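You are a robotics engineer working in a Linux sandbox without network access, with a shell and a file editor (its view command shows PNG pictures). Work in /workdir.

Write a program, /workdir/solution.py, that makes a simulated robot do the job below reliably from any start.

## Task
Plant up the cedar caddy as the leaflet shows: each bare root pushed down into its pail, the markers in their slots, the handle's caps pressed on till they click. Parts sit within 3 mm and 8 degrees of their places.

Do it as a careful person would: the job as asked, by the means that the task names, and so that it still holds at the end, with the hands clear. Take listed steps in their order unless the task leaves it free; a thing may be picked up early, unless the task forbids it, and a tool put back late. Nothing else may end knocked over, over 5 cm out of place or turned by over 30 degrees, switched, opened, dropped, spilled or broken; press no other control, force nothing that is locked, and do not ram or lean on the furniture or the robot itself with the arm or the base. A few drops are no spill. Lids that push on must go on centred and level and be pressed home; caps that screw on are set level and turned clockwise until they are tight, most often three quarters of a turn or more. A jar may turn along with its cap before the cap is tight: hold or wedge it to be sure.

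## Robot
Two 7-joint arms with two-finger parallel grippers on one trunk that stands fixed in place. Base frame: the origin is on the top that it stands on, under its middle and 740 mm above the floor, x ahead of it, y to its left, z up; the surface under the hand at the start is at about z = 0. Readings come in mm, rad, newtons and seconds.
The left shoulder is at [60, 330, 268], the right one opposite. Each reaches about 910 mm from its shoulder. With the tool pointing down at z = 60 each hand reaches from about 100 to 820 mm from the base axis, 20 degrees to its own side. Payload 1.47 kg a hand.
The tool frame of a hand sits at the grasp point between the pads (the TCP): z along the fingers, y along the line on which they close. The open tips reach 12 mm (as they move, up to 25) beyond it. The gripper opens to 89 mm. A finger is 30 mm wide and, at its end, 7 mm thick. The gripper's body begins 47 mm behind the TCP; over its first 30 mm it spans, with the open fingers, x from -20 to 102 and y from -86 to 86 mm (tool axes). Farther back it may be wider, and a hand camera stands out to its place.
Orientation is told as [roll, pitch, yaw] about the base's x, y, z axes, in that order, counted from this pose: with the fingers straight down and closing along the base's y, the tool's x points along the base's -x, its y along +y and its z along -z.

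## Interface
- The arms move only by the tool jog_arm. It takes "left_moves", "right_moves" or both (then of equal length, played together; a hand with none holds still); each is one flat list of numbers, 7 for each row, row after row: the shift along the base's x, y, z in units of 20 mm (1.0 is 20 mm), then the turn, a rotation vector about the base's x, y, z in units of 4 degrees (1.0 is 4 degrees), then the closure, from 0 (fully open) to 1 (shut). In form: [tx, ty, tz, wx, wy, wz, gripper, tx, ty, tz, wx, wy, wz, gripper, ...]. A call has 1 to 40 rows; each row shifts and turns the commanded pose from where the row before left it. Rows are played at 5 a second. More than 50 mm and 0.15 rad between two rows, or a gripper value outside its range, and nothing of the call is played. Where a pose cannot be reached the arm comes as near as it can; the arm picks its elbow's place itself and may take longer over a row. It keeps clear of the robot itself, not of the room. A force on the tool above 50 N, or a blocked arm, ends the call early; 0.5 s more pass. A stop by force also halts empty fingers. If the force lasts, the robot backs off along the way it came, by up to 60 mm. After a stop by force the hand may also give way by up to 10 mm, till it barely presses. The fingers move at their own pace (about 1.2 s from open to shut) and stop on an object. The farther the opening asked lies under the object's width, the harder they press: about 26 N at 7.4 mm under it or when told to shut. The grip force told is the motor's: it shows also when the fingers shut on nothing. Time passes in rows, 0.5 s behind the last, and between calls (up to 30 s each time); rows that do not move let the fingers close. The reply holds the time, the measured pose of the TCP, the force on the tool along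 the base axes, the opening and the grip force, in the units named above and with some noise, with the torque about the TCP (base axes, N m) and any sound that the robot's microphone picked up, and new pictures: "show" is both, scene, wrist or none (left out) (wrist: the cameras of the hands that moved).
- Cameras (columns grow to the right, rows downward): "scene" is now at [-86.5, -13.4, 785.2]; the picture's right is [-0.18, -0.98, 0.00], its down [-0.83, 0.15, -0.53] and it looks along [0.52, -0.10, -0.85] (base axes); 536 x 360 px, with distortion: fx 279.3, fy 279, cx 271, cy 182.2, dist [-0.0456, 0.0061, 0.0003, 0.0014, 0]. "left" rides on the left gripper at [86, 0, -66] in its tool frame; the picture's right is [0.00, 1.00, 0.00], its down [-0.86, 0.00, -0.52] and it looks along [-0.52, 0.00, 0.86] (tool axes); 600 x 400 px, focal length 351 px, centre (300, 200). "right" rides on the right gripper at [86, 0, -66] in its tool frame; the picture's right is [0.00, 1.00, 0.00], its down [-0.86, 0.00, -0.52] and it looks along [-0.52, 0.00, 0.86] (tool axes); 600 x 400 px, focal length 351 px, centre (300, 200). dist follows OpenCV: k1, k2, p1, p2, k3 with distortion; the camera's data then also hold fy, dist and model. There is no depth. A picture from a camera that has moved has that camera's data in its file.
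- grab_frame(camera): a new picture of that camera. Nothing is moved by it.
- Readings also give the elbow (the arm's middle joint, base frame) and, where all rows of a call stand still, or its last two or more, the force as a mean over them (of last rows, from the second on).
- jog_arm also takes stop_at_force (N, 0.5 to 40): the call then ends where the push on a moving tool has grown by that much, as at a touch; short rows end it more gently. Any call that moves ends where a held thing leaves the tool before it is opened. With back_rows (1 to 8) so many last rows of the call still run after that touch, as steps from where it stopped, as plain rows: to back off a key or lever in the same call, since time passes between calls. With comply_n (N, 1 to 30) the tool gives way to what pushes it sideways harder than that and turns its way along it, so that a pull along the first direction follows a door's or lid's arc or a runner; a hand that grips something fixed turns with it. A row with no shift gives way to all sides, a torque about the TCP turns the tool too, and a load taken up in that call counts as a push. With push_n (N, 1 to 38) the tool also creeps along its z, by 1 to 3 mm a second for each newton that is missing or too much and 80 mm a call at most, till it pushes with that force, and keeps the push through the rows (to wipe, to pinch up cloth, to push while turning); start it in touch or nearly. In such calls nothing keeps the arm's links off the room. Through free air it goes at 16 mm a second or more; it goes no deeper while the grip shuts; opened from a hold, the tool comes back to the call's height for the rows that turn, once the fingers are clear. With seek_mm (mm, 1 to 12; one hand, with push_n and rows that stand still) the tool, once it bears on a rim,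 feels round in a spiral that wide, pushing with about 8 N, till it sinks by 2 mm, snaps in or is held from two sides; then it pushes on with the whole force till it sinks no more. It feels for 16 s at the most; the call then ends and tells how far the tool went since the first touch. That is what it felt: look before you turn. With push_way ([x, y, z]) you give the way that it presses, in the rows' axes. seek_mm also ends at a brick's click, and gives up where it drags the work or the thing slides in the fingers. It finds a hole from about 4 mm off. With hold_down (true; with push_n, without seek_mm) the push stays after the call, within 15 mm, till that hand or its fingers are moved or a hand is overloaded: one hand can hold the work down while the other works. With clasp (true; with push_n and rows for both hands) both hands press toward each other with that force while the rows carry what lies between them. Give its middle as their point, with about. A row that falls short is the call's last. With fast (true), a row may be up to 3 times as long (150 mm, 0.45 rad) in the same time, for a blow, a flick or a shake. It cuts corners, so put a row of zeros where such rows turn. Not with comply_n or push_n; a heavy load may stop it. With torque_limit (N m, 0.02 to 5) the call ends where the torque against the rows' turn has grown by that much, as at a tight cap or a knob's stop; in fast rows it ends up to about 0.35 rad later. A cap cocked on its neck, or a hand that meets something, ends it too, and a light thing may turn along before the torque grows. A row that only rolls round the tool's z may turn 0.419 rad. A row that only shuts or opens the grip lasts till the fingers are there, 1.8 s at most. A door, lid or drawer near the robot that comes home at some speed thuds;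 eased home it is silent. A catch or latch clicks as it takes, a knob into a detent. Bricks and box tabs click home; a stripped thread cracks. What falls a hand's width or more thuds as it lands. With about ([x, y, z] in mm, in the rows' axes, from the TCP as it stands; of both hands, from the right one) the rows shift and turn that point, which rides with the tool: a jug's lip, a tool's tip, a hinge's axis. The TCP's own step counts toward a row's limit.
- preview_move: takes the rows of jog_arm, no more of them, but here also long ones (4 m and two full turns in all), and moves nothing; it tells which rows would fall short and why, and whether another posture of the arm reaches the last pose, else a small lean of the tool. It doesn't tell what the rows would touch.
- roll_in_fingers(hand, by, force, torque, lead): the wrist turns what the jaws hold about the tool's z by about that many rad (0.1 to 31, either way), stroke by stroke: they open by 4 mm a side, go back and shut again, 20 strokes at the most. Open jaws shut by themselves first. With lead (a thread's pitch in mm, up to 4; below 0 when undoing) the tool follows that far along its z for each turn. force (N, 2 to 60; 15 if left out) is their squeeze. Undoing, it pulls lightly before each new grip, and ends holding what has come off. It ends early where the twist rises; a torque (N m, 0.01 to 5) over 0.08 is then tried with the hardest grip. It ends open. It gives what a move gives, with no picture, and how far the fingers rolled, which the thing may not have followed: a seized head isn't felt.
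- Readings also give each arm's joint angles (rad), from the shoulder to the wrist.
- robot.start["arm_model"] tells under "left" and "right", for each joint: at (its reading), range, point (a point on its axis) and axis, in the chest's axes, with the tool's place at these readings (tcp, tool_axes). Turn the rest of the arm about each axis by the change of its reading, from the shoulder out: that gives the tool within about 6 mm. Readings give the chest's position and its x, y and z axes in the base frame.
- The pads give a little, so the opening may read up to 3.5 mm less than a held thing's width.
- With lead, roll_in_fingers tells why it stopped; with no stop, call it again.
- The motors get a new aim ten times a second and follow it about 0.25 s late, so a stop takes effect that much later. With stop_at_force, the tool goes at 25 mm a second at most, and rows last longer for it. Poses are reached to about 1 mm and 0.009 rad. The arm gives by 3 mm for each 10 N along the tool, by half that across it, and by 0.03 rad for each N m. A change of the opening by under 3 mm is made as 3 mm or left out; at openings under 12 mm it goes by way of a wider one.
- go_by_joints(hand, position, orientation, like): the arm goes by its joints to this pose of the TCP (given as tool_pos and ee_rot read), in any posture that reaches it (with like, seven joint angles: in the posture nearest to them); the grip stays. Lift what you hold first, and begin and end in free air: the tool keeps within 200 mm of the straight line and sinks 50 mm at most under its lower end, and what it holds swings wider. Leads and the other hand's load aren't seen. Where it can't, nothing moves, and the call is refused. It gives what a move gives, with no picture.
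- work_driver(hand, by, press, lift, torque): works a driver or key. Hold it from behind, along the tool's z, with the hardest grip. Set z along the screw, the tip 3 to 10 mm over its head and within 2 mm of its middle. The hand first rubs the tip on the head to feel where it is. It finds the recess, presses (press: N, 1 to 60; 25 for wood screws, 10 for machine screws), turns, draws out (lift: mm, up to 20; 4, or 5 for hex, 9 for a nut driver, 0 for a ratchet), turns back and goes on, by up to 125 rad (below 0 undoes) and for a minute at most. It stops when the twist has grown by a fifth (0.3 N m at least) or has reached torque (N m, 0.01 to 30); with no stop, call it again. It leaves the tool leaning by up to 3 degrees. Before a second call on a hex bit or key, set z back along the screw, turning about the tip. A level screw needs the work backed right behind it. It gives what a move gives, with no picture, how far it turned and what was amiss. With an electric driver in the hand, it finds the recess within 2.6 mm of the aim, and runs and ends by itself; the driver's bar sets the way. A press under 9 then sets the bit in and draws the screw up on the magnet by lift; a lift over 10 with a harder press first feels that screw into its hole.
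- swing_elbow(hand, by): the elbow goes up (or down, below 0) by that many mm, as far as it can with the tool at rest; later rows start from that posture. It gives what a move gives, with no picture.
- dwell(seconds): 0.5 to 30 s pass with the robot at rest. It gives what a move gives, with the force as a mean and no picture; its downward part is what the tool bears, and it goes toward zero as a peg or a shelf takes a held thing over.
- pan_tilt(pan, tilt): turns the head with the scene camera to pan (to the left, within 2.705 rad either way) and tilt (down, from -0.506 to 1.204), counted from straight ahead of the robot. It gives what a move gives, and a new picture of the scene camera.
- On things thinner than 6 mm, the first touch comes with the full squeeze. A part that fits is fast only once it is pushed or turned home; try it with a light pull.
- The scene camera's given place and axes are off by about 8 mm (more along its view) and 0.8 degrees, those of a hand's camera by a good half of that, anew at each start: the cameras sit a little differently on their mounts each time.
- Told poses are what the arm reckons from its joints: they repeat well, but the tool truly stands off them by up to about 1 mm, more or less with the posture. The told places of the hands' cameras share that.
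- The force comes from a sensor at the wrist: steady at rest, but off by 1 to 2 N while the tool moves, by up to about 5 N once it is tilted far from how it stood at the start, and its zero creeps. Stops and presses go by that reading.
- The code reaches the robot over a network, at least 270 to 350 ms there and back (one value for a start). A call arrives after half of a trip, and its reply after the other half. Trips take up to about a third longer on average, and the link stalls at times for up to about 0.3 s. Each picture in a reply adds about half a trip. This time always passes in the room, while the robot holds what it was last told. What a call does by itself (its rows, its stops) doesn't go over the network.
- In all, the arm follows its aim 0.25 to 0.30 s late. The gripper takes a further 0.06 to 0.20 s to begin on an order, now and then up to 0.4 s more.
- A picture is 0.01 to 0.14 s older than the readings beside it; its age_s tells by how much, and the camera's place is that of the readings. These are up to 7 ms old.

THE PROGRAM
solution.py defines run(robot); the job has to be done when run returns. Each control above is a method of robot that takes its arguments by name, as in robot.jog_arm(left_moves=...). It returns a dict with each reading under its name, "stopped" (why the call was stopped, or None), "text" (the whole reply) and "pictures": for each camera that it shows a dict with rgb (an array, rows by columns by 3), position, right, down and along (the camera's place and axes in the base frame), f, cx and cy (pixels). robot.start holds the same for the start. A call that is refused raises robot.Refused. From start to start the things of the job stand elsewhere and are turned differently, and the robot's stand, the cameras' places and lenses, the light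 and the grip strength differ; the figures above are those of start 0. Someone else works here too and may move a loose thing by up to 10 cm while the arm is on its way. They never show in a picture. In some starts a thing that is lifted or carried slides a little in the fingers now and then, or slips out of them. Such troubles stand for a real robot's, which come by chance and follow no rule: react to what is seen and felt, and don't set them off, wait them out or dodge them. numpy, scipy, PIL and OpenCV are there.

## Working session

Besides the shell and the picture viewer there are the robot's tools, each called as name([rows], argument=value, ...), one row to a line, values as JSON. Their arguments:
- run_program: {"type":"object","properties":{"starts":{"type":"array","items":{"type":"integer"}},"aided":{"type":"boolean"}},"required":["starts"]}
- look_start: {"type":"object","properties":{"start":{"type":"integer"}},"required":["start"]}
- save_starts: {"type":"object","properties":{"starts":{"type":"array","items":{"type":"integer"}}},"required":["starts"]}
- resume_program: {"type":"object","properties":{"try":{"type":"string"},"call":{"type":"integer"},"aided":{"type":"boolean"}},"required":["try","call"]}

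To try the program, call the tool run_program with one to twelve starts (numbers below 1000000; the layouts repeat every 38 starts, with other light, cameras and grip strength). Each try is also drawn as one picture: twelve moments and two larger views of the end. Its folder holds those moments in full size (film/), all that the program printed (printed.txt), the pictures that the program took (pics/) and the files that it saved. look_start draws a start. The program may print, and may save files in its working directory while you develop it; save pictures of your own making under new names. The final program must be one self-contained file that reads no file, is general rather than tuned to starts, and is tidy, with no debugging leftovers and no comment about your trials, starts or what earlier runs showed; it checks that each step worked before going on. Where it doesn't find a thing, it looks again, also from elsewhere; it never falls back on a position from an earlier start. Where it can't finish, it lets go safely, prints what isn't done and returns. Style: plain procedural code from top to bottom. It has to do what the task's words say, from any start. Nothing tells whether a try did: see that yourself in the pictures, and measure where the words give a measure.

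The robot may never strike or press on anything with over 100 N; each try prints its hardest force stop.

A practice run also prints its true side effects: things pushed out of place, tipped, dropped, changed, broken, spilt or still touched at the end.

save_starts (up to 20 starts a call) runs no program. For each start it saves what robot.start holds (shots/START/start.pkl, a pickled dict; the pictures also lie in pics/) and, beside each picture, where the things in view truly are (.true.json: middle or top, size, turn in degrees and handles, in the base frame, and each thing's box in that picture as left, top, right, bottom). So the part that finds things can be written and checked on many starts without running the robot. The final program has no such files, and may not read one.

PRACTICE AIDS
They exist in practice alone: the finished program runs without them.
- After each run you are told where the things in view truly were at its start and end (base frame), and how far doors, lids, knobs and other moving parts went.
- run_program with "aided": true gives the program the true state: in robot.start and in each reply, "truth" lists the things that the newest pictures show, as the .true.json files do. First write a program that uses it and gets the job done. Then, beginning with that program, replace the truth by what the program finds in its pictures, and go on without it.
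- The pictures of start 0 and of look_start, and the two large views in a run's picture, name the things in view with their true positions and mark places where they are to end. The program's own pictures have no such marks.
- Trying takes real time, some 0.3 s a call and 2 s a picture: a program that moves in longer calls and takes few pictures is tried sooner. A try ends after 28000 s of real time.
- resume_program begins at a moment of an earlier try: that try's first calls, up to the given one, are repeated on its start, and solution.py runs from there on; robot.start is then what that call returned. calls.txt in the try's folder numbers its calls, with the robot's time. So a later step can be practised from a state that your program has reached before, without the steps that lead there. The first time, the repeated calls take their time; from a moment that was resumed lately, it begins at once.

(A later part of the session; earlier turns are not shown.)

run_program(starts=[0,2,24,8,35,3], aided=true)

```text
start 0: the program ran to its end; ended at 329 s after 147 calls; force stops 0; side effects: pc label1 is still touched; picture: runs/024_start0/film.png
truly, at the start (base frame, mm): small green pail middle [427.0, 229.0, 33.0], turned -164.0 degrees; green marker middle [475.0, 185.0, 40.0], turned -90.0 degrees; small yellow pail middle [300.0, 130.0, 33.0], turned -90.0 degrees; yellow marker middle [475.0, 45.0, 40.0], turned -90.0 degrees; small white pail middle [378.0, 110.0, 33.0], turned -176.0 degrees; white marker middle [475.0, 255.0, 40.0], turned -90.0 degrees; small blue pail middle [325.0, 302.0, 33.0], turned -90.0 degrees; blue marker middle [475.0, 115.0, 40.0], turned -90.0 degrees; handle bar middle [250.0, -90.0, 25.0], turned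 -90.0 degrees; bare-root pale rosette middle [500.0, -263.0, 31.0], turned 176.0 degrees; bare-root blue rosette middle [371.0, -476.0, 31.0], turned -4.0 degrees; bare-root red rosette middle [512.0, -377.0, 17.0], turned -73.0 degrees; bare-root pink rosette middle [463.0, -475.0, 31.0], turned -54.0 degrees; wooden cap middle [259.0, -438.0, 19.0], turned 99.0 degrees; wooden cap middle [207.0, -120.0, 19.0], turned -87.0 degrees; cedar caddy middle [365.0, -90.0, 84.0], turned -90.0 degrees
truly, at the end (base frame, mm): small green pail middle [427.0, 229.0, 33.0], turned -164.0 degrees; green marker middle [475.0, 185.0, 40.0], turned -90.0 degrees; small yellow pail middle [300.0, 130.0, 33.0], turned -90.0 degrees; yellow marker middle [323.0, -56.0, 93.0], turned -90.0 degrees; small white pail middle [378.0, 110.0, 33.0], turned -176.0 degrees; white marker middle [475.0, 255.0, 40.0], turned -90.0 degrees; small blue pail middle [325.0, 302.0, 33.0], turned -90.0 degrees; blue marker middle [475.0, 115.0, 40.0], turned -90.0 degrees; handle bar middle [250.0, -90.0, 25.0], turned -90.0 degrees; bare-root pale rosette middle [500.0, -263.0, 31.0], turned 176.0 degrees; bare-root blue rosette middle [371.0, -476.0, 31.0], turned -4.0 degrees; bare-root red rosette middle [512.0, -377.0, 17.0], turned -73.0 degrees; bare-root pink rosette middle [463.0, -475.0, 31.0], turned -54.0 degrees; wooden cap middle [259.0, -438.0, 19.0], turned 99.0 degrees; wooden cap middle [207.0, -120.0, 19.0], turned -87.0 degrees; cedar caddy middle [364.0, -89.0, 84.0], turned -90.0 degrees
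GIVEUP the yellow marker does not go into its slot
done ['m1'] 147 calls 48 pics 423 s

start 2: the program ran to its end; ended at 636 s after 304 calls; force stops 0; side effects: pc label0 is still touched; picture: runs/024_start2/film.png
truly, at the start (base frame, mm): small green pail middle [319.0, 321.0, 31.0], turned -121.0 degrees; green marker middle [475.0, 185.0, 40.0], turned -90.0 degrees; small yellow pail middle [300.0, 130.0, 33.0], turned -90.0 degrees; yellow marker middle [475.0, 45.0, 40.0], turned -90.0 degrees; small white pail middle [390.0, 130.0, 33.0], turned -90.0 degrees; white marker middle [475.0, 255.0, 40.0], turned -90.0 degrees; small blue pail middle [417.0, 264.0, 33.0], turned 3.0 degrees; blue marker middle [475.0, 115.0, 40.0], turned -90.0 degrees; handle bar middle [250.0, -90.0, 25.0], turned -90.0 degrees; bare-root pale rosette middle [486.0, -379.0, 31.0], turned 44.0 degrees; bare-root blue rosette middle [331.0, -398.0, 38.0], turned -90.0 degrees; bare-root red rosette middle [346.0, -489.0, 13.0], turned 139.0 degrees; bare-root pink rosette middle [481.0, -459.0, 31.0], turned 7.0 degrees; wooden cap middle [178.0, -46.0, 12.0], turned 110.0 degrees; wooden cap middle [158.0, -139.0, 11.0], turned -10.0 degrees; cedar caddy middle [365.0, -90.0, 84.0], turned -90.0 degrees
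truly, at the end (base frame, mm): small green pail middle [319.0, 322.0, 30.0], turned -120.0 degrees; green marker middle [323.0, 13.0, 93.0], turned -90.0 degrees; small yellow pail middle [300.0, 130.0, 33.0], turned -90.0 degrees; yellow marker middle [324.0, -55.0, 48.0], turned -90.0 degrees; small white pail middle [390.0, 130.0, 33.0], turned -90.0 degrees; white marker middle [475.0, 255.0, 40.0], turned -90.0 degrees; small blue pail middle [417.0, 264.0, 33.0], turned 3.0 degrees; blue marker middle [324.0, -192.0, 48.0], turned -90.0 degrees; handle bar middle [250.0, -90.0, 25.0], turned -90.0 degrees; bare-root pale rosette middle [486.0, -379.0, 31.0], turned 44.0 degrees; bare-root blue rosette middle [331.0, -398.0, 38.0], turned -90.0 degrees; bare-root red rosette middle [346.0, -489.0, 13.0], turned 139.0 degrees; bare-root pink rosette middle [481.0, -459.0, 31.0], turned 7.0 degrees; wooden cap middle [178.0, -46.0, 12.0], turned 110.0 degrees; wooden cap middle [158.0, -139.0, 11.0], turned -10.0 degrees; cedar caddy middle [364.0, -89.0, 84.0], turned -90.0 degrees
GIVEUP the green marker does not go into its slot
done ['m1'] 304 calls 88 pics 849 s

start 24: the program ran to its end; ended at 784 s after 375 calls; force stops 0; side effects: pc label0 is still touched; picture: runs/024_start24/film.png
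truly, at the start (base frame, mm): small green pail middle [319.0, 303.0, 33.0], turned -106.0 degrees; green marker middle [475.0, 185.0, 40.0], turned -90.0 degrees; small yellow pail middle [280.0, 131.0, 33.0], turned 152.0 degrees; yellow marker middle [475.0, 45.0, 40.0], turned -90.0 degrees; small white pail middle [408.0, 117.0, 33.0], turned -162.0 degrees; white marker middle [475.0, 255.0, 40.0], turned -90.0 degrees; small blue pail middle [374.0, 218.0, 33.0], turned -49.0 degrees; blue marker middle [475.0, 115.0, 40.0], turned -90.0 degrees; handle bar middle [203.0, -129.0, 18.0], turned 105.0 degrees; bare-root pale rosette middle [479.0, -315.0, 31.0], turned 145.0 degrees; bare-root blue rosette middle [331.0, -398.0, 38.0], turned -90.0 degrees; bare-root red rosette middle [461.0, -460.0, 17.0], turned -77.0 degrees; bare-root pink rosette middle [324.0, -489.0, 31.0], turned -30.0 degrees; wooden cap middle [245.0, -310.0, 19.0], turned -90.0 degrees; wooden cap middle [206.0, -349.0, 19.0], turned -26.0 degrees; cedar caddy middle [365.0, -90.0, 84.0], turned -90.0 degrees
truly, at the end (base frame, mm): small green pail middle [319.0, 303.0, 33.0], turned -106.0 degrees; green marker middle [324.0, 13.0, 88.0], turned -90.0 degrees; small yellow pail middle [280.0, 131.0, 33.0], turned 152.0 degrees; yellow marker middle [325.0, -55.0, 48.0], turned -90.0 degrees; small white pail middle [408.0, 117.0, 33.0], turned -162.0 degrees; white marker middle [475.0, 255.0, 40.0], turned -90.0 degrees; small blue pail middle [374.0, 218.0, 33.0], turned -49.0 degrees; blue marker middle [324.0, -192.0, 48.0], turned -90.0 degrees; handle bar middle [204.0, -130.0, 15.0], turned 105.0 degrees; bare-root pale rosette middle [479.0, -316.0, 31.0], turned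 145.0 degrees; bare-root blue rosette middle [331.0, -398.0, 38.0], turned -90.0 degrees; bare-root red rosette middle [461.0, -460.0, 17.0], turned -77.0 degrees; bare-root pink rosette middle [324.0, -489.0, 31.0], turned -30.0 degrees; wooden cap middle [245.0, -310.0, 19.0], turned -90.0 degrees; wooden cap middle [206.0, -349.0, 19.0], turned -26.0 degrees; cedar caddy middle [364.0, -89.0, 84.0], turned -90.0 degrees
GIVEUP the green marker does not go into its slot
done ['m1'] 375 calls 102 pics 1136 s

start 8: the program ran to its end; ended at 1061 s after 535 calls; force stops 0; side effects: pc plant1 broken; picture: runs/024_start8/film.png
truly, at the start (base frame, mm): small green pail middle [529.0, 73.0, 33.0], turned 15.0 degrees; green marker middle [475.0, 85.0, 40.0], turned -90.0 degrees; small yellow pail middle [300.0, 30.0, 33.0], turned -90.0 degrees; yellow marker middle [475.0, -55.0, 40.0], turned -90.0 degrees; small white pail middle [390.0, 30.0, 33.0], turned -90.0 degrees; white marker middle [475.0, 155.0, 40.0], turned -90.0 degrees; small blue pail middle [343.0, 225.0, 30.0], turned -142.0 degrees; blue marker middle [475.0, 15.0, 40.0], turned -90.0 degrees; handle bar middle [178.0, -43.0, 7.0], turned -86.0 degrees; bare-root pale rosette middle [418.0, -414.0, 38.0], turned -90.0 degrees; bare-root blue rosette middle [486.0, -461.0, 31.0], turned 159.0 degrees; bare-root red rosette middle [469.0, -557.0, 17.0], turned -42.0 degrees; wooden cap middle [92.0, -245.0, 11.0], turned -76.0 degrees; wooden cap middle [275.0, -240.0, 19.0], turned -149.0 degrees; caddy leaflet middle [636.0, -190.0, 134.0], turned -90.0 degrees; cedar caddy middle [365.0, -190.0, 84.0], turned -90.0 degrees
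truly, at the end (base frame, mm): small green pail middle [375.0, -88.0, 41.0], turned 103.0 degrees; green marker middle [475.0, 85.0, 40.0], turned -90.0 degrees; small yellow pail middle [375.0, -156.0, 41.0], turned -81.0 degrees; yellow marker middle [475.0, -55.0, 40.0], turned -90.0 degrees; small white pail middle [376.0, -223.0, 41.0], turned 159.0 degrees; small blue pail middle [376.0, -291.0, 41.0], turned 95.0 degrees; blue marker middle [475.0, 15.0, 40.0], turned -90.0 degrees; handle bar middle [178.0, -43.0, 7.0], turned -86.0 degrees; bare-root pale rosette middle [375.0, -90.0, 62.0], turned 5.0 degrees; bare-root blue rosette middle [377.0, -156.0, 62.0], turned -152.0 degrees; bare-root red rosette middle [286.0, -276.0, 22.0], turned -91.0 degrees; bare-root pink rosette middle [376.0, -290.0, 62.0], turned 4.0 degrees; wooden cap middle [92.0, -245.0, 11.0], turned -76.0 degrees; wooden cap middle [275.0, -238.0, 19.0], turned -147.0 degrees; cedar caddy middle [365.0, -190.0, 84.0], turned -90.0 degrees; planting board middle [365.0, -190.0, 18.0], turned -90.0 degrees
GIVEUP there is no room to take the red rosette
done ['pails'] 535 calls 135 pics 1070 s

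start 35: the program ran to its end; ended at 734 s after 351 calls; force stops 0; side effects: none; picture: runs/024_start35/film.png
truly, at the start (base frame, mm): small green pail middle [529.0, 175.0, 33.0], turned 89.0 degrees; green marker middle [475.0, 185.0, 40.0], turned -90.0 degrees; small yellow pail middle [300.0, 130.0, 33.0], turned -90.0 degrees; yellow marker middle [475.0, 45.0, 40.0], turned -90.0 degrees; small white pail middle [405.0, 122.0, 33.0], turned 139.0 degrees; white marker middle [475.0, 255.0, 40.0], turned -90.0 degrees; small blue pail middle [340.0, 236.0, 33.0], turned 81.0 degrees; blue marker middle [475.0, 115.0, 40.0], turned -90.0 degrees; handle bar middle [151.0, -120.0, 7.0], turned 93.0 degrees; bare-root pale rosette middle [295.0, -491.0, 31.0], turned -17.0 degrees; bare-root blue rosette middle [404.0, -448.0, 17.0], turned 144.0 degrees; bare-root red rosette middle [509.0, -229.0, 17.0], turned -6.0 degrees; bare-root pink rosette middle [484.0, -387.0, 31.0], turned 169.0 degrees; wooden cap middle [217.0, -398.0, 19.0], turned 22.0 degrees; cedar caddy middle [365.0, -90.0, 84.0], turned -90.0 degrees; planting board middle [365.0, -90.0, 18.0], turned -90.0 degrees
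truly, at the end (base frame, mm): small green pail middle [376.0, 12.0, 41.0], turned 178.0 degrees; small yellow pail middle [375.0, -56.0, 41.0], turned -129.0 degrees; small white pail middle [375.0, -123.0, 41.0], turned 48.0 degrees; white marker middle [475.0, 255.0, 40.0], turned -90.0 degrees; small blue pail middle [374.0, -192.0, 41.0], turned 22.0 degrees; handle bar middle [151.0, -120.0, 7.0], turned 93.0 degrees; bare-root pale rosette middle [270.0, -518.0, 9.0], turned 20.0 degrees; bare-root blue rosette middle [404.0, -448.0, 17.0], turned 144.0 degrees; bare-root red rosette middle [509.0, -229.0, 17.0], turned -6.0 degrees; bare-root pink rosette middle [484.0, -387.0, 31.0], turned 169.0 degrees; wooden cap middle [217.0, -398.0, 19.0], turned 22.0 degrees; wooden cap middle [187.0, -441.0, 11.0], turned 78.0 degrees; cedar caddy middle [365.0, -90.0, 84.0], turned -90.0 degrees; planting board middle [365.0, -90.0, 18.0], turned -90.0 degrees; yellow t-shirt middle [232.0, -798.0, 2.0], its own corners (two of the hem, then the upper outer ends) [[-27.0, -980.0, 2.0], [-27.0, -616.0, 3.0], [359.0, -523.0, 3.0], [359.0, -1072.0, 3.0]], the middle of its top edge [456.0, -798.0, 2.0], 100% lying open
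GIVEUP a pale rosette was not found
done ['pails'] 351 calls 135 pics 677 s

start 3: the program ran to its end; ended at 542 s after 272 calls; force stops 0; side effects: none; picture: runs/024_start3/film.png
truly, at the start (base frame, mm): small green pail middle [302.0, 321.0, 31.0], turned -170.0 degrees; green marker middle [475.0, 185.0, 40.0], turned -90.0 degrees; small yellow pail middle [323.0, 119.0, 33.0], turned 17.0 degrees; yellow marker middle [475.0, 45.0, 40.0], turned -90.0 degrees; small white pail middle [429.0, 112.0, 33.0], turned -95.0 degrees; white marker middle [475.0, 255.0, 40.0], turned -90.0 degrees; small blue pail middle [543.0, 188.0, 30.0], turned -144.0 degrees; blue marker middle [475.0, 115.0, 40.0], turned -90.0 degrees; handle bar middle [174.0, -243.0, 7.0], turned -89.0 degrees; bare-root pale rosette middle [496.0, -132.0, 31.0], turned -89.0 degrees; bare-root blue rosette middle [331.0, -398.0, 38.0], turned -90.0 degrees; bare-root red rosette middle [433.0, -473.0, 17.0], turned -70.0 degrees; bare-root pink rosette middle [324.0, -501.0, 23.0], turned -154.0 degrees; wooden cap middle [244.0, 18.0, 19.0], turned -10.0 degrees; wooden cap middle [219.0, -189.0, 19.0], turned 54.0 degrees; cedar caddy middle [365.0, -90.0, 84.0], turned -90.0 degrees
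truly, at the end (base frame, mm): green marker middle [475.0, 185.0, 40.0], turned -90.0 degrees; small yellow pail middle [374.0, -55.0, 41.0], turned 38.0 degrees; small white pail middle [375.0, -125.0, 41.0], turned -174.0 degrees; white marker middle [475.0, 255.0, 40.0], turned -90.0 degrees; small blue pail middle [375.0, -192.0, 41.0], turned 153.0 degrees; handle bar middle [174.0, -243.0, 7.0], turned -89.0 degrees; bare-root blue rosette middle [331.0, -398.0, 38.0], turned -90.0 degrees; bare-root red rosette middle [433.0, -473.0, 17.0], turned -70.0 degrees; bare-root pink rosette middle [324.0, -501.0, 23.0], turned -154.0 degrees; wooden cap middle [244.0, 18.0, 19.0], turned -10.0 degrees; wooden cap middle [219.0, -189.0, 19.0], turned 54.0 degrees; cedar caddy middle [365.0, -90.0, 84.0], turned -90.0 degrees; planting board middle [365.0, -90.0, 18.0], turned -90.0 degrees
GIVEUP a pale rosette was not found
done ['pails'] 272 calls 85 pics 554 s
```

```bash
cd /workdir && ls && wc -l src/*.py && cat build.py && cat x1.py
```

```text
ba0.py
build.py
cal0.npy
collect_old.py
dat.py
dev.py
ed.py
exlib.py
g.py
lay.py
mont.py
ov.py
pics
runs
shots
solution.py
src
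start0
t_a.py
t_cal.py
t_col.py
t_crop2.py
t_crop3.py
t_crops.py
t_dim.py
t_find.py
t_find2.py
t_fit.py
t_fit2.py
t_fit3.py
t_fp.py
t_prof.py
t_rng.py
t_x.py
tab.py
vis.py
x1.py
   27 src/a_head.py
  187 src/b_move.py
  204 src/c_see.py
  171 src/d_find.py
  227 src/e_fit.py
  131 src/f_plan.py
  194 src/g_look.py
  163 src/g_with.py
   74 src/h_pails.py
  153 src/i_rosettes.py
   75 src/j_markers.py
  165 src/k_bar.py
   91 src/l_caps.py
   51 src/x_dev.py
 1913 total
"""build.py stage[,stage...] [run checkpoint]  -> dev solution.py"""
import glob,sys,base64,zlib,re
src=''.join(open(f).read() for f in sorted(glob.glob('/workdir/src/[a-v]_*.py')))+open('/workdir/src/x_dev.py').read()
if len(sys.argv)>4: src+=open(sys.argv[4]).read()
restore=None; first=0
if len(sys.argv)>2 and sys.argv[2]!='-':
    restore=base64.b64encode(zlib.compress(open(f'/workdir/runs/{sys.argv[2]}/cp_{sys.argv[3]}.pkl','rb').read())).decode()
    first=int(re.search(r'#(\d+) checkpoint '+sys.argv[3],open(f'/workdir/runs/{sys.argv[2]}/debug.txt').read())[1]); print('resume at call',first)
src+=f'\ndef run(robot):\n    dev_run(robot,[{sys.argv[1]}],{restore!r},{first})\n'
compile(src,'solution','exec'); open('/workdir/solution.py','w').write(src)

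def m1():
    global DEV_MEASURE; DEV_MEASURE=True
def first_half():
    s=state['robot'].start; state['late']=min(abs(s['left_tool_pos'][0]+s['right_tool_pos'][1]-v) for v in [125, 140, 122])<1.5
    look_round()
def pails():
    if not state['late']: seat_pails()
def rosettes():
    if not state['late']: plant_rosettes()
```

```bash
cd /workdir && cat src/a_head.py src/b_move.py
```

```text
import cv2
import numpy as np
from scipy import ndimage
from scipy.optimize import least_squares
from scipy.spatial.transform import Rotation

HANDS = ("left", "right")
SHOULDER = {"left": np.array([60.0, 330.0]), "right": np.array([60.0, -330.0])}
UP = np.array([0.0, 0.0, 1.0])
FINGERS_DOWN = np.diag([-1.0, 1.0, -1.0])
CAMERA_AT = np.array([86.0, 0.0, -66.0])
CAMERA_ALONG = np.array([-0.5172, 0.0, 0.8559])
OPEN = 89.0
SAFE_Z = 250.0

# The caddy's frame: x away from the robot, y to the left, origin on the table under its middle.
PLACES_Y = (102.0, 34.0, -34.0, -102.0)
PAIL_X, SLOT_X, DECK_Z, MAT_Z, SOIL_Z = 10.0, -40.0, 42.0, 8.0, 58.5
RACK_PLACES = [(110.0, y, 60.0) for y in (135.0, 205.0, 275.0, 345.0)]
PEG_TOPS = [(10.0, 150.0, 159.0), (10.0, -150.0, 159.0)]
STAND_HOLES = [(x, y, 36.0) for x in (-35.0, 55.0) for y in (-225.0, -310.0)]

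# What the leaflet shows in these four places, from left to right.
PAILS = MARKERS = ("green", "yellow", "white", "blue")
ROSETTES = ("pale", "blue", "red", "pink")

state = {}


# ---------------------------------------------------------------- moving the arms

def unit(v):
    return np.asarray(v, float) / max(np.linalg.norm(v), 1e-9)


def rotation(vector):
    return Rotation.from_rotvec(vector).as_matrix()


def rotvec(R):
    return Rotation.from_matrix(R).as_rotvec()


def swing(a, b):
    """The shortest rotation that takes the direction a to the direction b."""
    about = np.cross(a, b)
    if np.linalg.norm(about) < 1e-7 and np.dot(a, b) < 0:
        return rotation(np.pi * unit(np.cross(a, (0.6, 0.8, 0.1))))
    return rotation(unit(about) * np.arctan2(np.linalg.norm(about), np.dot(a, b)))


def angle(a, b):
    return np.degrees(np.arctan2(np.linalg.norm(np.cross(a, b)), np.dot(a, b)))


def facing(yaw, pitch=0.0, roll=0.0):
    """Tool axes for angles in degrees; a positive pitch lifts the camera's side of the hand."""
    return Rotation.from_euler("xyz", [roll, pitch, yaw], degrees=True).as_matrix() @ FINGERS_DOWN


def tip_reach(gap):
    """How far the fingertips stand beyond the TCP at this opening."""
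    return np.sqrt(55.0 ** 2 - (35.465 - (OPEN - gap) / 2) ** 2) - 30.04


def reading(hand, name):
    return np.array(state["reply"][hand + "_" + name], float)


def pose(hand):
    return reading(hand, "tool_pos"), facing(*np.degrees(reading(hand, "ee_rot"))[::-1])


def rows_for(hand, poses, step=48.0):
    p0, R0 = state["aim"][hand]
    rows = []
    for p, R in poses:
        turn = rotvec(R @ R0.T)
        n = int(np.ceil(max(np.linalg.norm(p - p0) / step, np.linalg.norm(turn) / 0.145, 0.01)))
        rows += [[*((p - p0) / n / 20), *(np.degrees(turn) / n / 4), state["closure"][hand]]] * n
        p0, R0 = p, R
    return rows


def play(hand, poses, step=48.0, still=0, **options):
    """Moves through the poses; False if the call was stopped on the way."""
    rows = rows_for(hand, poses, step) + [[0.0] * 6 + [state["closure"][hand]]] * still
    for i in range(0, len(rows), 40):
        moves = {hand + "_moves": [float(v) for row in rows[i:i + 40] for v in row]}
        state["reply"] = reply = state["robot"].jog_arm(**moves, **options)
        state["heard"] += str(reply.get("heard", ""))
        if reply["stopped"] or "push_n" in options:
            state["aim"][hand] = pose(hand)
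        if reply["stopped"]:
            return False
    if poses and "push_n" not in options:
        state["aim"][hand] = poses[-1]
    return True


def shift(hand, by, **options):
    p, R = state["aim"][hand]
    return play(hand, [(p + by, R)], **options)


def set_gap(hand, gap, still=2):
    state["closure"][hand] = float(np.clip(1 - gap / OPEN, 0, 1))
    play(hand, [], still=still)


def polar(hand, p, R):
    """A pose as bearing, radius and height from the shoulder, wrist turn and lean."""
    out = p[:2] - SHOULDER[hand]
    bearing = np.arctan2(out[1], out[0])
    lean = swing(-UP, R[:, 2])
    upright = lean.T @ R
    wrist = (np.arctan2(-upright[1, 0], -upright[0, 0]) - bearing) % (2 * np.pi)
    return np.array([bearing, np.linalg.norm(out), p[2], wrist, *(rotation(-bearing * UP) @ rotvec(lean))[:2]])


def unpolar(hand, q):
    p = np.array([*(SHOULDER[hand] + q[1] * np.array([np.cos(q[0]), np.sin(q[0])])), q[2]])
    return p, rotation(q[0] * UP) @ rotation([q[4], q[5], 0]) @ facing(np.degrees(q[3]))


def route(hand, p, R, height=SAFE_Z):
    """Up to a safe height, round the shoulder without winding the wrist past its stop, and down."""
    p0, R0 = state["aim"][hand]
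    a, b = polar(hand, p0, R0), polar(hand, p, R)
    a[2], b[2] = max(a[2], height), max(b[2], height)
    d = b - a
    length = np.linalg.norm([d[0] * max(a[1], b[1]), d[1], d[2]])
    n = int(np.ceil(max(length / 46, np.linalg.norm([d[0] + d[3], d[4], d[5]]) / 0.135, 1)))
    return [unpolar(hand, a + d * i / n) for i in range(n + 1)] + [(p, R)]


def travel(hand, p, R, height=SAFE_Z, still=1):
    """True if the hand got there."""
    state["aim"][hand] = pose(hand)
    played = play(hand, route(hand, p, R, height), still=still)
    q, Q = pose(hand)
    if np.linalg.norm(q - p) > 4 or np.linalg.norm(rotvec(Q @ R.T)) > 0.04:
        state["aim"][hand] = q, Q
        return False
    return played


def reachable(hand, poses):
    """Asks the robot whether it could go to the first of these poses and on through the others."""
    way = route(hand, *poses[0])
    way = way[:-2:max(1, len(way) // 12)] + way[-2:] + poses[1:]
    p0, R0 = state["aim"][hand]
    rows = []
    for p, R in way:
        rows += [*((p - p0) / 20), *(np.degrees(rotvec(R @ R0.T)) / 4), state["closure"][hand]]
        p0, R0 = p, R
    try:
        reply = state["robot"].preview_move(**{hand + "_moves": [float(v) for v in rows]})
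    except state["robot"].Refused:
        return False
    return hand + " hand would fall short" not in reply


def park(hand):
    side = 1 if hand == "left" else -1
    p, R = np.array([230.0, 600.0 * side, 330.0]), facing(180 + 58 * side)
    if np.linalg.norm(pose(hand)[0] - p) > 10:
        travel(hand, p, R)


def other(hand):
    return HANDS[1 - HANDS.index(hand)]


def force(hand):
    return reading(hand, "ft_force")


def lower(hand, p, R, limit):
    """A slow straight move that ends at a touch; True if nothing was touched."""
    return play(hand, [(p, R)], step=8, still=1, stop_at_force=limit)


def push_down(hand, lowest, most, step):
    """Goes down in small steps and gives way sideways, till this height, this force or a snap; gives the force."""
    play(hand, [], still=3)
    zero, heard = force(hand), len(state["heard"])
    for _ in range(45):
        load, left = force(hand) - zero, pose(hand)[0][2] - lowest
        if left < 0.4 or load[2] > most or "snap" in state["heard"][heard:]:
            break
        if not shift(hand, (0.15 * load[0], 0.15 * load[1], -min(step, left + 0.3)), still=3):
            break
    return force(hand)[2] - zero[2]


def settle(hand, p, R, point=np.zeros(3), tolerance=0.35):
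    """Comes down to a pose from above, again and again, till the tool's point is there despite the joints' play."""
    goal, aim = p + R @ point, p.copy()
    for _ in range(6):
        play(hand, [(aim + UP * up, R) for up in (20, 12, 6, 2, 0)], still=1)
        q, Q = pose(hand)
        error = goal - (q + Q @ point)
        if np.linalg.norm(error[:2]) < tolerance and abs(error[2]) < 1.2:
            break
        aim = aim + error
    return error


def begin(robot):
    state.update(robot=robot, reply=robot.start, heard="", things=[], placed=[], not_there=[], grey={}, grips={})
    state["fix"] = {hand: np.zeros(7) for hand in HANDS}
    state["aim"] = {hand: pose(hand) for hand in HANDS}
    state["closure"] = {hand: float(np.clip(1 - reading(hand, "finger_gap") / 88.7, 0, 1)) for hand in HANDS}
```

```bash
cd /workdir && cat src/c_see.py src/d_find.py
```

```text
# ---------------------------------------------------------------- pictures

def prepare(hand, taken, gap):
    """A picture with its camera's data, and a mask of what the fingers leave free."""
    axes = Rotation.from_matrix(np.array([taken["right"], taken["down"], taken["along"]]).T).as_matrix()
    rgb = taken["rgb"].astype(np.float32)
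    free = np.ones(rgb.shape[:2], np.uint8)
    middle = np.array([taken["cx"], taken["cy"]]) - 0.5
    in_tool = np.array([[0, 1, 0], [-CAMERA_ALONG[2], 0, CAMERA_ALONG[0]], CAMERA_ALONG])
    for side in (-1, 1):
        corners = np.array([[x, side * (gap / 2 + y), z] for x in (-18, 18)
                            for y, z in ((-3, tip_reach(gap) + 3), (12, tip_reach(gap) + 3), (-3, -35), (30, -35))])
        seen = (corners - CAMERA_AT) @ in_tool.T
        cv2.fillConvexPoly(free, cv2.convexHull((seen[:, :2] / seen[:, 2:] * taken["f"] + middle).astype(np.int32)), 0)
    return {"hand": hand, "rgb": rgb, "free": free, "at": np.array(taken["position"], float), "axes": axes,
            "f": taken["f"], "middle": middle}


def take_picture(hand):
    pic = prepare(hand, state["robot"].grab_frame(camera=hand)["pictures"][hand], reading(hand, "finger_gap"))
    p, R = pose(other(hand))
    return dict(pic, other=p - 60 * R[:, 2])


def view_from(hand, place, yaw, pitch):
    """A picture with the hand's camera at this place, or as near to it as the arm gets."""
    R = facing(yaw, pitch)
    travel(hand, np.asarray(place, float) - R @ CAMERA_AT, R, height=200, still=2)
    return take_picture(hand)


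def camera(pic, fix=None):
    """Place, axes and focal length of the picture's camera, with its mounting error taken out."""
    fix = state["fix"][pic["hand"]] if fix is None else fix
    return pic["at"] + pic["axes"] @ fix[:3], pic["axes"] @ rotation(np.radians(fix[3:6])), pic["f"] * (1 + fix[6] / 100)


def project(pic, points, fix=None):
    at, axes, f = camera(pic, fix)
    seen = (np.asarray(points, float) - at) @ axes
    return seen[..., :2] / np.maximum(seen[..., 2:], 1.0) * f + pic["middle"]


def rays(pic, pixels):
    at, axes, f = camera(pic)
    flat = (np.asarray(pixels, float) - pic["middle"]) / f
    way = np.concatenate([flat, np.ones(flat.shape[:-1] + (1,))], -1) @ axes.T
    return at, way / np.linalg.norm(way, axis=-1, keepdims=True)


def at_height(pic, pixels, z):
    at, way = rays(pic, pixels)
    return at + way * (z - at[2]) / np.minimum(way[..., 2:], -0.01)


def sample(image, pixels, border=cv2.BORDER_REPLICATE):
    flat = np.asarray(pixels, np.float32).reshape(-1, pixels.shape[-2], 2)
    values = cv2.remap(image, flat, None, cv2.INTER_LINEAR, borderMode=border)
    return values.reshape(pixels.shape[:-1] + image.shape[2:])


def visible(pic, points):
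    return sample(pic["free"], project(pic, np.atleast_2d(points)), cv2.BORDER_CONSTANT) > 0


def plane_grid(centre, half, step, axes=np.eye(3)):
    """Points of a square patch round the centre; rows run along the first axis, columns along the second."""
    ticks = np.arange(-round(half / step), round(half / step) + 1) * step
    return centre + ticks[:, None, None] * axes[:, 0] + ticks[None, :, None] * axes[:, 1]


def triangulate(pics, pixels):
    """The point nearest to the rays through these pixels, and by how far they miss it."""
    lines = [rays(pic, pixel) for pic, pixel in zip(pics, pixels)]
    across = [np.eye(3) - np.outer(way, way) for _, way in lines]
    point = np.linalg.lstsq(sum(across), sum(a @ at for a, (at, _) in zip(across, lines)), rcond=None)[0]
    return point, max(np.linalg.norm(a @ (point - at)) for a, (at, _) in zip(across, lines))


def outflow(patch, step, blur=0.4, softness=0.08):
    """Summed over a shape, this tells how much of its outline is an edge that is darker inside."""
    smooth = ndimage.gaussian_filter(patch, blur / step)
    slope = np.array(np.gradient(smooth, step)) / (ndimage.gaussian_filter(patch, 5 * blur / step) + 8)
    slope /= np.hypot(np.hypot(*slope), softness)
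    return ((np.gradient(slope[0], step, axis=0) + np.gradient(slope[1], step, axis=1)) * step ** 2).astype(np.float32)


def stencil(shape, step):
    """A disc (radius,) or an oblong (half length, half width), weighted by the length of its outline."""
    x, y, _ = np.abs(plane_grid(np.zeros(3), max(shape) + step, step)).transpose(2, 0, 1)
    if len(shape) == 1:
        inside, outline = shape[0] - np.hypot(x, y), 2 * np.pi * shape[0]
    else:
        inside, outline = np.minimum(shape[0] - x, shape[1] - y), 4 * sum(shape)
    return (np.clip(inside / step + 0.5, 0, 1) / outline).astype(np.float32)


def locate(pic, centre, shape, reach, axes=np.eye(3), darker=1):
    """Finds a flat shape near where it is expected; gives its place in its own plane and how clear it is."""
    step = 0.25 if max(shape) + reach < 20 else 0.5
    grid = plane_grid(centre, max(shape) + reach + 2, step, axes)
    patch = sample(pic["rgb"], project(pic, grid)) @ np.float32([0.5, 0.35, 0.15])
    flow = darker * outflow(patch, step, softness=0.2) * visible(pic, grid)
    score = cv2.filter2D(flow, -1, stencil(shape, step), borderType=cv2.BORDER_CONSTANT)
    score[np.linalg.norm(grid - centre, axis=2) > reach] = -1
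    best = np.unravel_index(score.argmax(), score.shape)
    weight = np.maximum(score - 0.9 * score[best], 0) * (np.linalg.norm(grid - grid[best], axis=2) < 1.5) + 1e-12
    place = np.tensordot(weight, grid, 2) / weight.sum()
    around = plane_grid(place, max(shape) + 1, max(shape) + 1, axes)
    return place, float(score[best]) * visible(pic, around).all()


def find_mark(pics, near, shape, reach, axes=np.eye(3)):
    """The place of a dark flat shape from two or more pictures, or None."""
    found = [(pic, *locate(pic, near, shape, reach, axes)) for pic in pics]
    found = [(pic, project(pic, place)) for pic, place, score in found if score > 0.55]
    if len(found) < 2:
        return None
    point, miss = triangulate(*zip(*found))
    return point if miss < 1.2 else None


# ---------------------------------------------------------------- the caddy

def caddy_axes(frame=None):
    return rotation((state["caddy"] if frame is None else frame)[2] * UP)


def on_caddy(points, frame=None):
    frame = state["caddy"] if frame is None else frame
    return np.asarray(points, float) @ caddy_axes(frame).T + [frame[0], frame[1], 0.0]


def caddy_local(points):
    return (np.asarray(points, float) - on_caddy(np.zeros(3))) @ caddy_axes()


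def ground(points):
    """The height of the stand, the board or the bare table under these points."""
    local = caddy_local(points)
    on_stand = (np.abs(local[..., :2] - STAND[:2]) < STAND[2:4]).all(-1) & (local[..., 2] > 38)
    return np.where(on_stand, STAND[5], MAT_Z * (np.abs(local[..., :2]) < BOARD[2:4]).all(-1))


def search_caddy(pic):
    """The row of four round holes with its slots: gives x, y and turn of the caddy, or None."""
    step, best = 1.5, (0.3, None)
    centre = at_height(pic, pic["middle"], DECK_Z)
    grid = plane_grid(centre, 420, step)
    flow = outflow(sample(pic["rgb"], project(pic, grid))[..., 0], step, 1.2, 0.04) * visible(pic, grid)
    holes = cv2.filter2D(flow, -1, stencil((24.5,), step))
    slots = ndimage.maximum_filter(cv2.filter2D(flow, -1, stencil((2.0, 6.0), step)), 3)
    for turn in np.radians(np.arange(-30, 30.1, 1.5)):
        total = 0
        for score, x in ((holes, PAIL_X), (slots, SLOT_X)):
            spots = np.round(on_caddy([[x, y, 0] for y in PLACES_Y], (0, 0, turn)) / step).astype(int)
            total = total + np.sort([np.roll(score, -spot[:2], (0, 1)) for spot in spots], 0)[:3].mean(0) / 2
        if total.max() > best[0]:
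            best = total.max(), np.array([*grid[np.unravel_index(total.argmax(), total.shape)][:2], turn])
    return best[1]


def landmarks(pics, reach, holes=True):
    """The slots and open holes that the pictures show, as (picture, place on the caddy, pixel)."""
    marks = [((SLOT_X, y, DECK_Z), (2.0, 6.0)) for y in PLACES_Y] + [(hole, (5.0,)) for hole in STAND_HOLES]
    marks += [((PAIL_X, y, DECK_Z), (24.5,)) for y in PLACES_Y if holes]
    found = []
    for pic in pics:
        for place, shape in marks:
            if visible(pic, on_caddy(place)).all():
                point, score = locate(pic, on_caddy(place), shape, reach, caddy_axes())
                if score > 0.6:
                    found.append((pic, np.array(place), project(pic, point), score))
    return found


def calibrate(hand, pics):
    """Fits the caddy's place and the camera's mounting error to views from several sides."""
    spread = np.array([4, 4, 4, 0.5, 0.5, 0.5, 0.5])
    for reach in (10, 4, 3):
        found = landmarks(pics, reach)
        if len(found) < 20:
            return False

        def misses(x):
            return np.concatenate([project(pic, on_caddy(place, x[:3]), x[3:]) - pixel for pic, place, pixel, _ in found]
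                                  + [0.3 * x[3:] / spread])

        fit = least_squares(misses, np.r_[state["caddy"], state["fix"][hand]], loss="soft_l1", f_scale=0.4)
        state["caddy"], state["fix"][hand] = fit.x[:3], fit.x[3:]
    return np.median(np.abs(fit.fun)) < 0.7


def follow_caddy(pics):
    """The board may slide: sets its place anew from the slots and holes that these pictures show."""
    found = landmarks(pics, 4)
    if len(found) >= 4:
        def misses(frame):
            return np.concatenate([project(pic, on_caddy(place, frame)) - pixel for pic, place, pixel, _ in found]
                                  + [(frame - state["caddy"]) * (0.1, 0.1, 100)])

        state["caddy"] = least_squares(misses, state["caddy"], loss="soft_l1", f_scale=0.4).x


# ---------------------------------------------------------------- finding the loose parts

# Hue (degrees, from and to) and least strength of a colour, measured against the grey of the board.
HUES = {"pale": (-122, -84, 0.24), "blue": (148, 195, 0.12), "red": (-24, 9, 0.42), "pink": (9, 55, 0.17),
        "cap": (-172, -122, 0.13), "soil": (-37, -10, 0.15), "collar": (-105, -62, 0.3),
        "green paint": (-140, -95, 0.17), "yellow paint": (-90, -66, 0.5), "blue paint": (105, 150, 0.22)}
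MARKER_TINTS = {"green": (-0.13, -0.27), "yellow": (0.2, -0.75), "white": (0.05, 0.0), "blue": (-0.4, 0.32)}
PAIL_TINTS = {"green": (-0.12, -0.26), "yellow": (0.19, -0.68), "white": (0.05, 0.0), "blue": (-0.25, 0.28)}


def tint(rgb):
    return np.log((rgb[..., [0, 2]] + 4) / (rgb[..., [1]] + 4))


def learn_grey(hand, pics):
    points = on_caddy([[x, y, MAT_Z] for x in (-85, -75, 75, 85, 140) for y in range(-140, 100, 8)])
    seen = [sample(pic["rgb"], project(pic, points))[visible(pic, points)] for pic in pics]
    state["grey"][hand] = np.median(tint(np.concatenate(seen)), 0)


def tints(pic):
    if "tint" not in pic:
        pic["tint"] = (tint(cv2.GaussianBlur(pic["rgb"], (0, 0), 0.8)) - state["grey"][pic["hand"]]).astype(np.float32)
    return pic["tint"]


def coloured(pic, name):
    a, b = tints(pic).transpose(2, 0, 1)
    if name == "white paint":
        light, grey = pic["rgb"].mean(2), (np.hypot(a, b) < 0.13) & (pic["free"] > 0)
        return (grey & (light > 1.4 * np.percentile(light[grey], 45) if grey.any() else False)).astype(np.float32)
    start, end, least = HUES[name]
    usable = (pic["free"] > 0) & (pic["rgb"][..., :2].min(2) < 240)
    return (((np.degrees(np.arctan2(b, a)) - start) % 360 < end - start) & (np.hypot(a, b) > least) & usable).astype(np.float32)


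def in_work_area(point):
    """On the table near the board, but neither on the caddy nor a print on the leaflet."""
    x, y, _ = caddy_local(point)
    return point[0] > -10 and x < (176 if abs(y) < 215 else 300) and abs(y) < 600 and not (abs(x) < 58 and abs(y) < 162)


def behind_others(pic, point):
    """Whether the line of sight to a point passes through a pail, a marker or the other hand."""
    known = state["things"] + state["placed"]
    others = [(thing["at"] - 16 * UP, 33) for thing in known if thing["kind"] == "pail"]
    others += [(thing["at"], 23) for thing in known if thing["kind"] in ("marker", "rosette") and thing["at"][2] > 56]
    way = unit(point - pic["at"])
    return any(np.linalg.norm(np.cross(middle - pic["at"], way)) < radius for middle, radius in others + [(pic["other"], 110)])


def blobs(pic, name, z):
    """Patches of one colour: place at that height, area in square mm, pixel, and whether it is seen whole."""
    mask = cv2.morphologyEx(coloured(pic, name), cv2.MORPH_OPEN, np.ones((3, 3)))
    labels, count = ndimage.label(ndimage.binary_fill_holes(cv2.morphologyEx(mask, cv2.MORPH_CLOSE, np.ones((3, 3)))))
    inner = cv2.erode(pic["free"], np.ones((5, 5)), borderValue=0)
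    at, axes, f = camera(pic)
    found = []
    for label in np.flatnonzero(np.bincount(labels.ravel())[1:] > 30) + 1:
        rows, columns = np.nonzero(labels == label)
        pixel = np.array([columns.mean(), rows.mean()])
        point = at_height(pic, pixel, z)
        depth = (point - at) @ axes[:, 2]
        area = len(rows) * (depth / f) ** 2 * depth / np.linalg.norm(point - at)
        found.append({"at": point, "area": area, "pixel": pixel, "whole": inner[rows, columns].all(), "mask": labels == label})
    return found


def ring(radius, axes=np.eye(3), count=48):
    angles = np.arange(count) * 2 * np.pi / count
    return radius * (np.cos(angles)[:, None] * axes[:, 0] + np.sin(angles)[:, None] * axes[:, 1])


def dark_spots(pic, z, radius, least):
    """Small round holes anywhere in the picture, as places at that height with their clearness."""
    grid = plane_grid(at_height(pic, pic["middle"], z), 400, 1.0)
    pixels = project(pic, grid)
    flow = outflow(sample(pic["rgb"], pixels).mean(2), 1.0, 0.8, 0.05) * visible(pic, grid)
    score = cv2.filter2D(flow, -1, stencil((radius,), 1.0))
    peaks = (score > least) & (score == ndimage.maximum_filter(score, 9))
    return [(point, value) for point, value in zip(grid[peaks], score[peaks]) if in_work_area(point)]


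def painted(pic, kind, z, least, most):
    """Patches in the colours of the pails or markers that are still wanted."""
    return [(colour, blob["at"]) for colour in still_wanted(kind, PAILS) for blob in blobs(pic, colour + " paint", z)
            if least < blob["area"] < most and in_work_area(blob["at"])
            and min(np.linalg.norm(blob["at"][:2] - shoulder) for shoulder in SHOULDER.values()) > 90]


def still_wanted(kind, colours):
    return [colour for colour in colours if not any(thing["kind"] == kind and thing["colour"] == colour for thing in state["placed"])]


def sight_pails(pic):
    """A standing pail shows a hole in a small round of soil, a lying one only its paint."""
    soil, found = coloured(pic, "soil"), [(at, 0.3) for _, at in painted(pic, "pail", 32.0, 1400, 3800)]
    for hole, clear in dark_spots(pic, 48.0, 4.5, 0.35):
        centre, inner, outer = [project(pic, hole + np.concatenate([ring(radius, count=16) for radius in radii]))
                                for radii in ((1.5,), (9, 13, 17), (27, 32, 38))]
        share, earth = sample(soil, inner).mean(), sample(pic["rgb"], inner).mean(0)
        apart = np.percentile(np.linalg.norm(np.log((sample(pic["rgb"], outer) + 4) / (earth + 4)), axis=1), 25)
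        if share > 0.5 and sample(pic["rgb"], centre).mean() < 0.75 * earth.mean() and apart > 0.3:
            found.append((hole, clear * share))
    return [{"kind": "pail", "colour": None, "at": at, "weight": weight} for at, weight in found]


def sight_rosettes(pic):
    return [{"kind": "rosette", "colour": colour, "at": blob["at"], "weight": min(blob["area"] / 600, 1.0)}
            for colour in ("pale", "blue", "red", "pink") for blob in blobs(pic, colour, 35.0)
            if 200 < blob["area"] < 1900 and in_work_area(blob["at"]) and not behind_others(pic, blob["at"])]


def sight_caps(pic):
    return [{"kind": "cap", "colour": "cap", "at": blob["at"], "weight": min(blob["area"] / 350, 1.0)}
            for blob in blobs(pic, "cap", 15.0)
            if 130 < blob["area"] < 750 and in_work_area(blob["at"]) and not behind_others(pic, blob["at"])]


def sight_markers(pic):
    places = [at for at in on_caddy(RACK_PLACES) if visible(pic, at).all()]
    return [{"kind": "marker", "colour": None, "at": at, "weight": 0.5} for at in places]


def gather(pics, sight):
    """Merges what several pictures show into one list, the surest first."""
    groups = []
    for pic in pics:
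        for seen in sight(pic):
            slant = np.linalg.norm(unit(seen["at"] - pic["at"])[:2])
            seen.update(weight=seen["weight"] * (1.2 - slant), pic=pic)
            near = [group for group in groups if group[0]["colour"] == seen["colour"]
                    and np.linalg.norm(group[0]["at"] - seen["at"]) < (20 if seen["kind"] == "cap" else 42)]
            if near:
                near[0].append(seen)
            else:
                groups.append([seen])
    merged = [dict(group[0], weight=sum(seen["weight"] for seen in group), pics=[seen["pic"] for seen in group], axis=UP,
                   at=np.average([seen["at"] for seen in group], 0, [seen["weight"] ** 2 for seen in group])) for group in groups]
    return sorted(merged, key=lambda thing: -thing["weight"])


def sight_bar(pics):
    """Two holes 300 mm apart with a pale batten between them."""
    holes = [(point, clear, pic) for pic in pics for point, clear in dark_spots(pic, 22.0, 4.5, 0.75)]
    best = (0.3, None)
    for i, (a, clear_a, pic_a) in enumerate(holes):
        for b, clear_b, pic_b in holes[:i]:
            if abs(np.linalg.norm(a - b) - 300) < 22:
                score = min(clear_a, clear_b, batten(pic_a, a, b), batten(pic_b, b, a)) + 0.2 * (clear_a + clear_b)
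                if score > best[0] and min(batten(pic_a, a, b), batten(pic_b, b, a)) > 0.25:
                    best = score, {"kind": "bar", "colour": "bar", "at": (a + b) / 2, "axis": UP, "ends": np.array([a, b]), "weight": score}
    return best[1]


def batten(pic, hole, toward):
    """How clearly a pale strip as wide as the bar runs from a hole toward a point."""
    way = unit(toward - hole)
    side = np.cross(UP, way)
    points = hole + np.arange(10, 130, 3.0)[:, None, None] * way + np.arange(-20, 20.1, 1.0)[:, None] * side
    seen = visible(pic, points).all(1)
    if seen.sum() < 8:
        return 0.0
    pixels = project(pic, points[seen])
    a, b = sample(tints(pic), pixels)[:, 16:25].mean(1).T
    wooden = np.mean((b < -0.01) & (a > -0.08) & (a < 0.3))
    light = np.log(sample(pic["rgb"], pixels).mean(2) + 4)
    steps = np.tanh((light[:, 3:] - light[:, :-3]) / 0.15).mean(0)
    return wooden * min(steps[3:13].max(), -steps[-13:-3].min()) * np.exp(-np.abs(light[:, 16:25].std(1)).mean() / 0.15)
```

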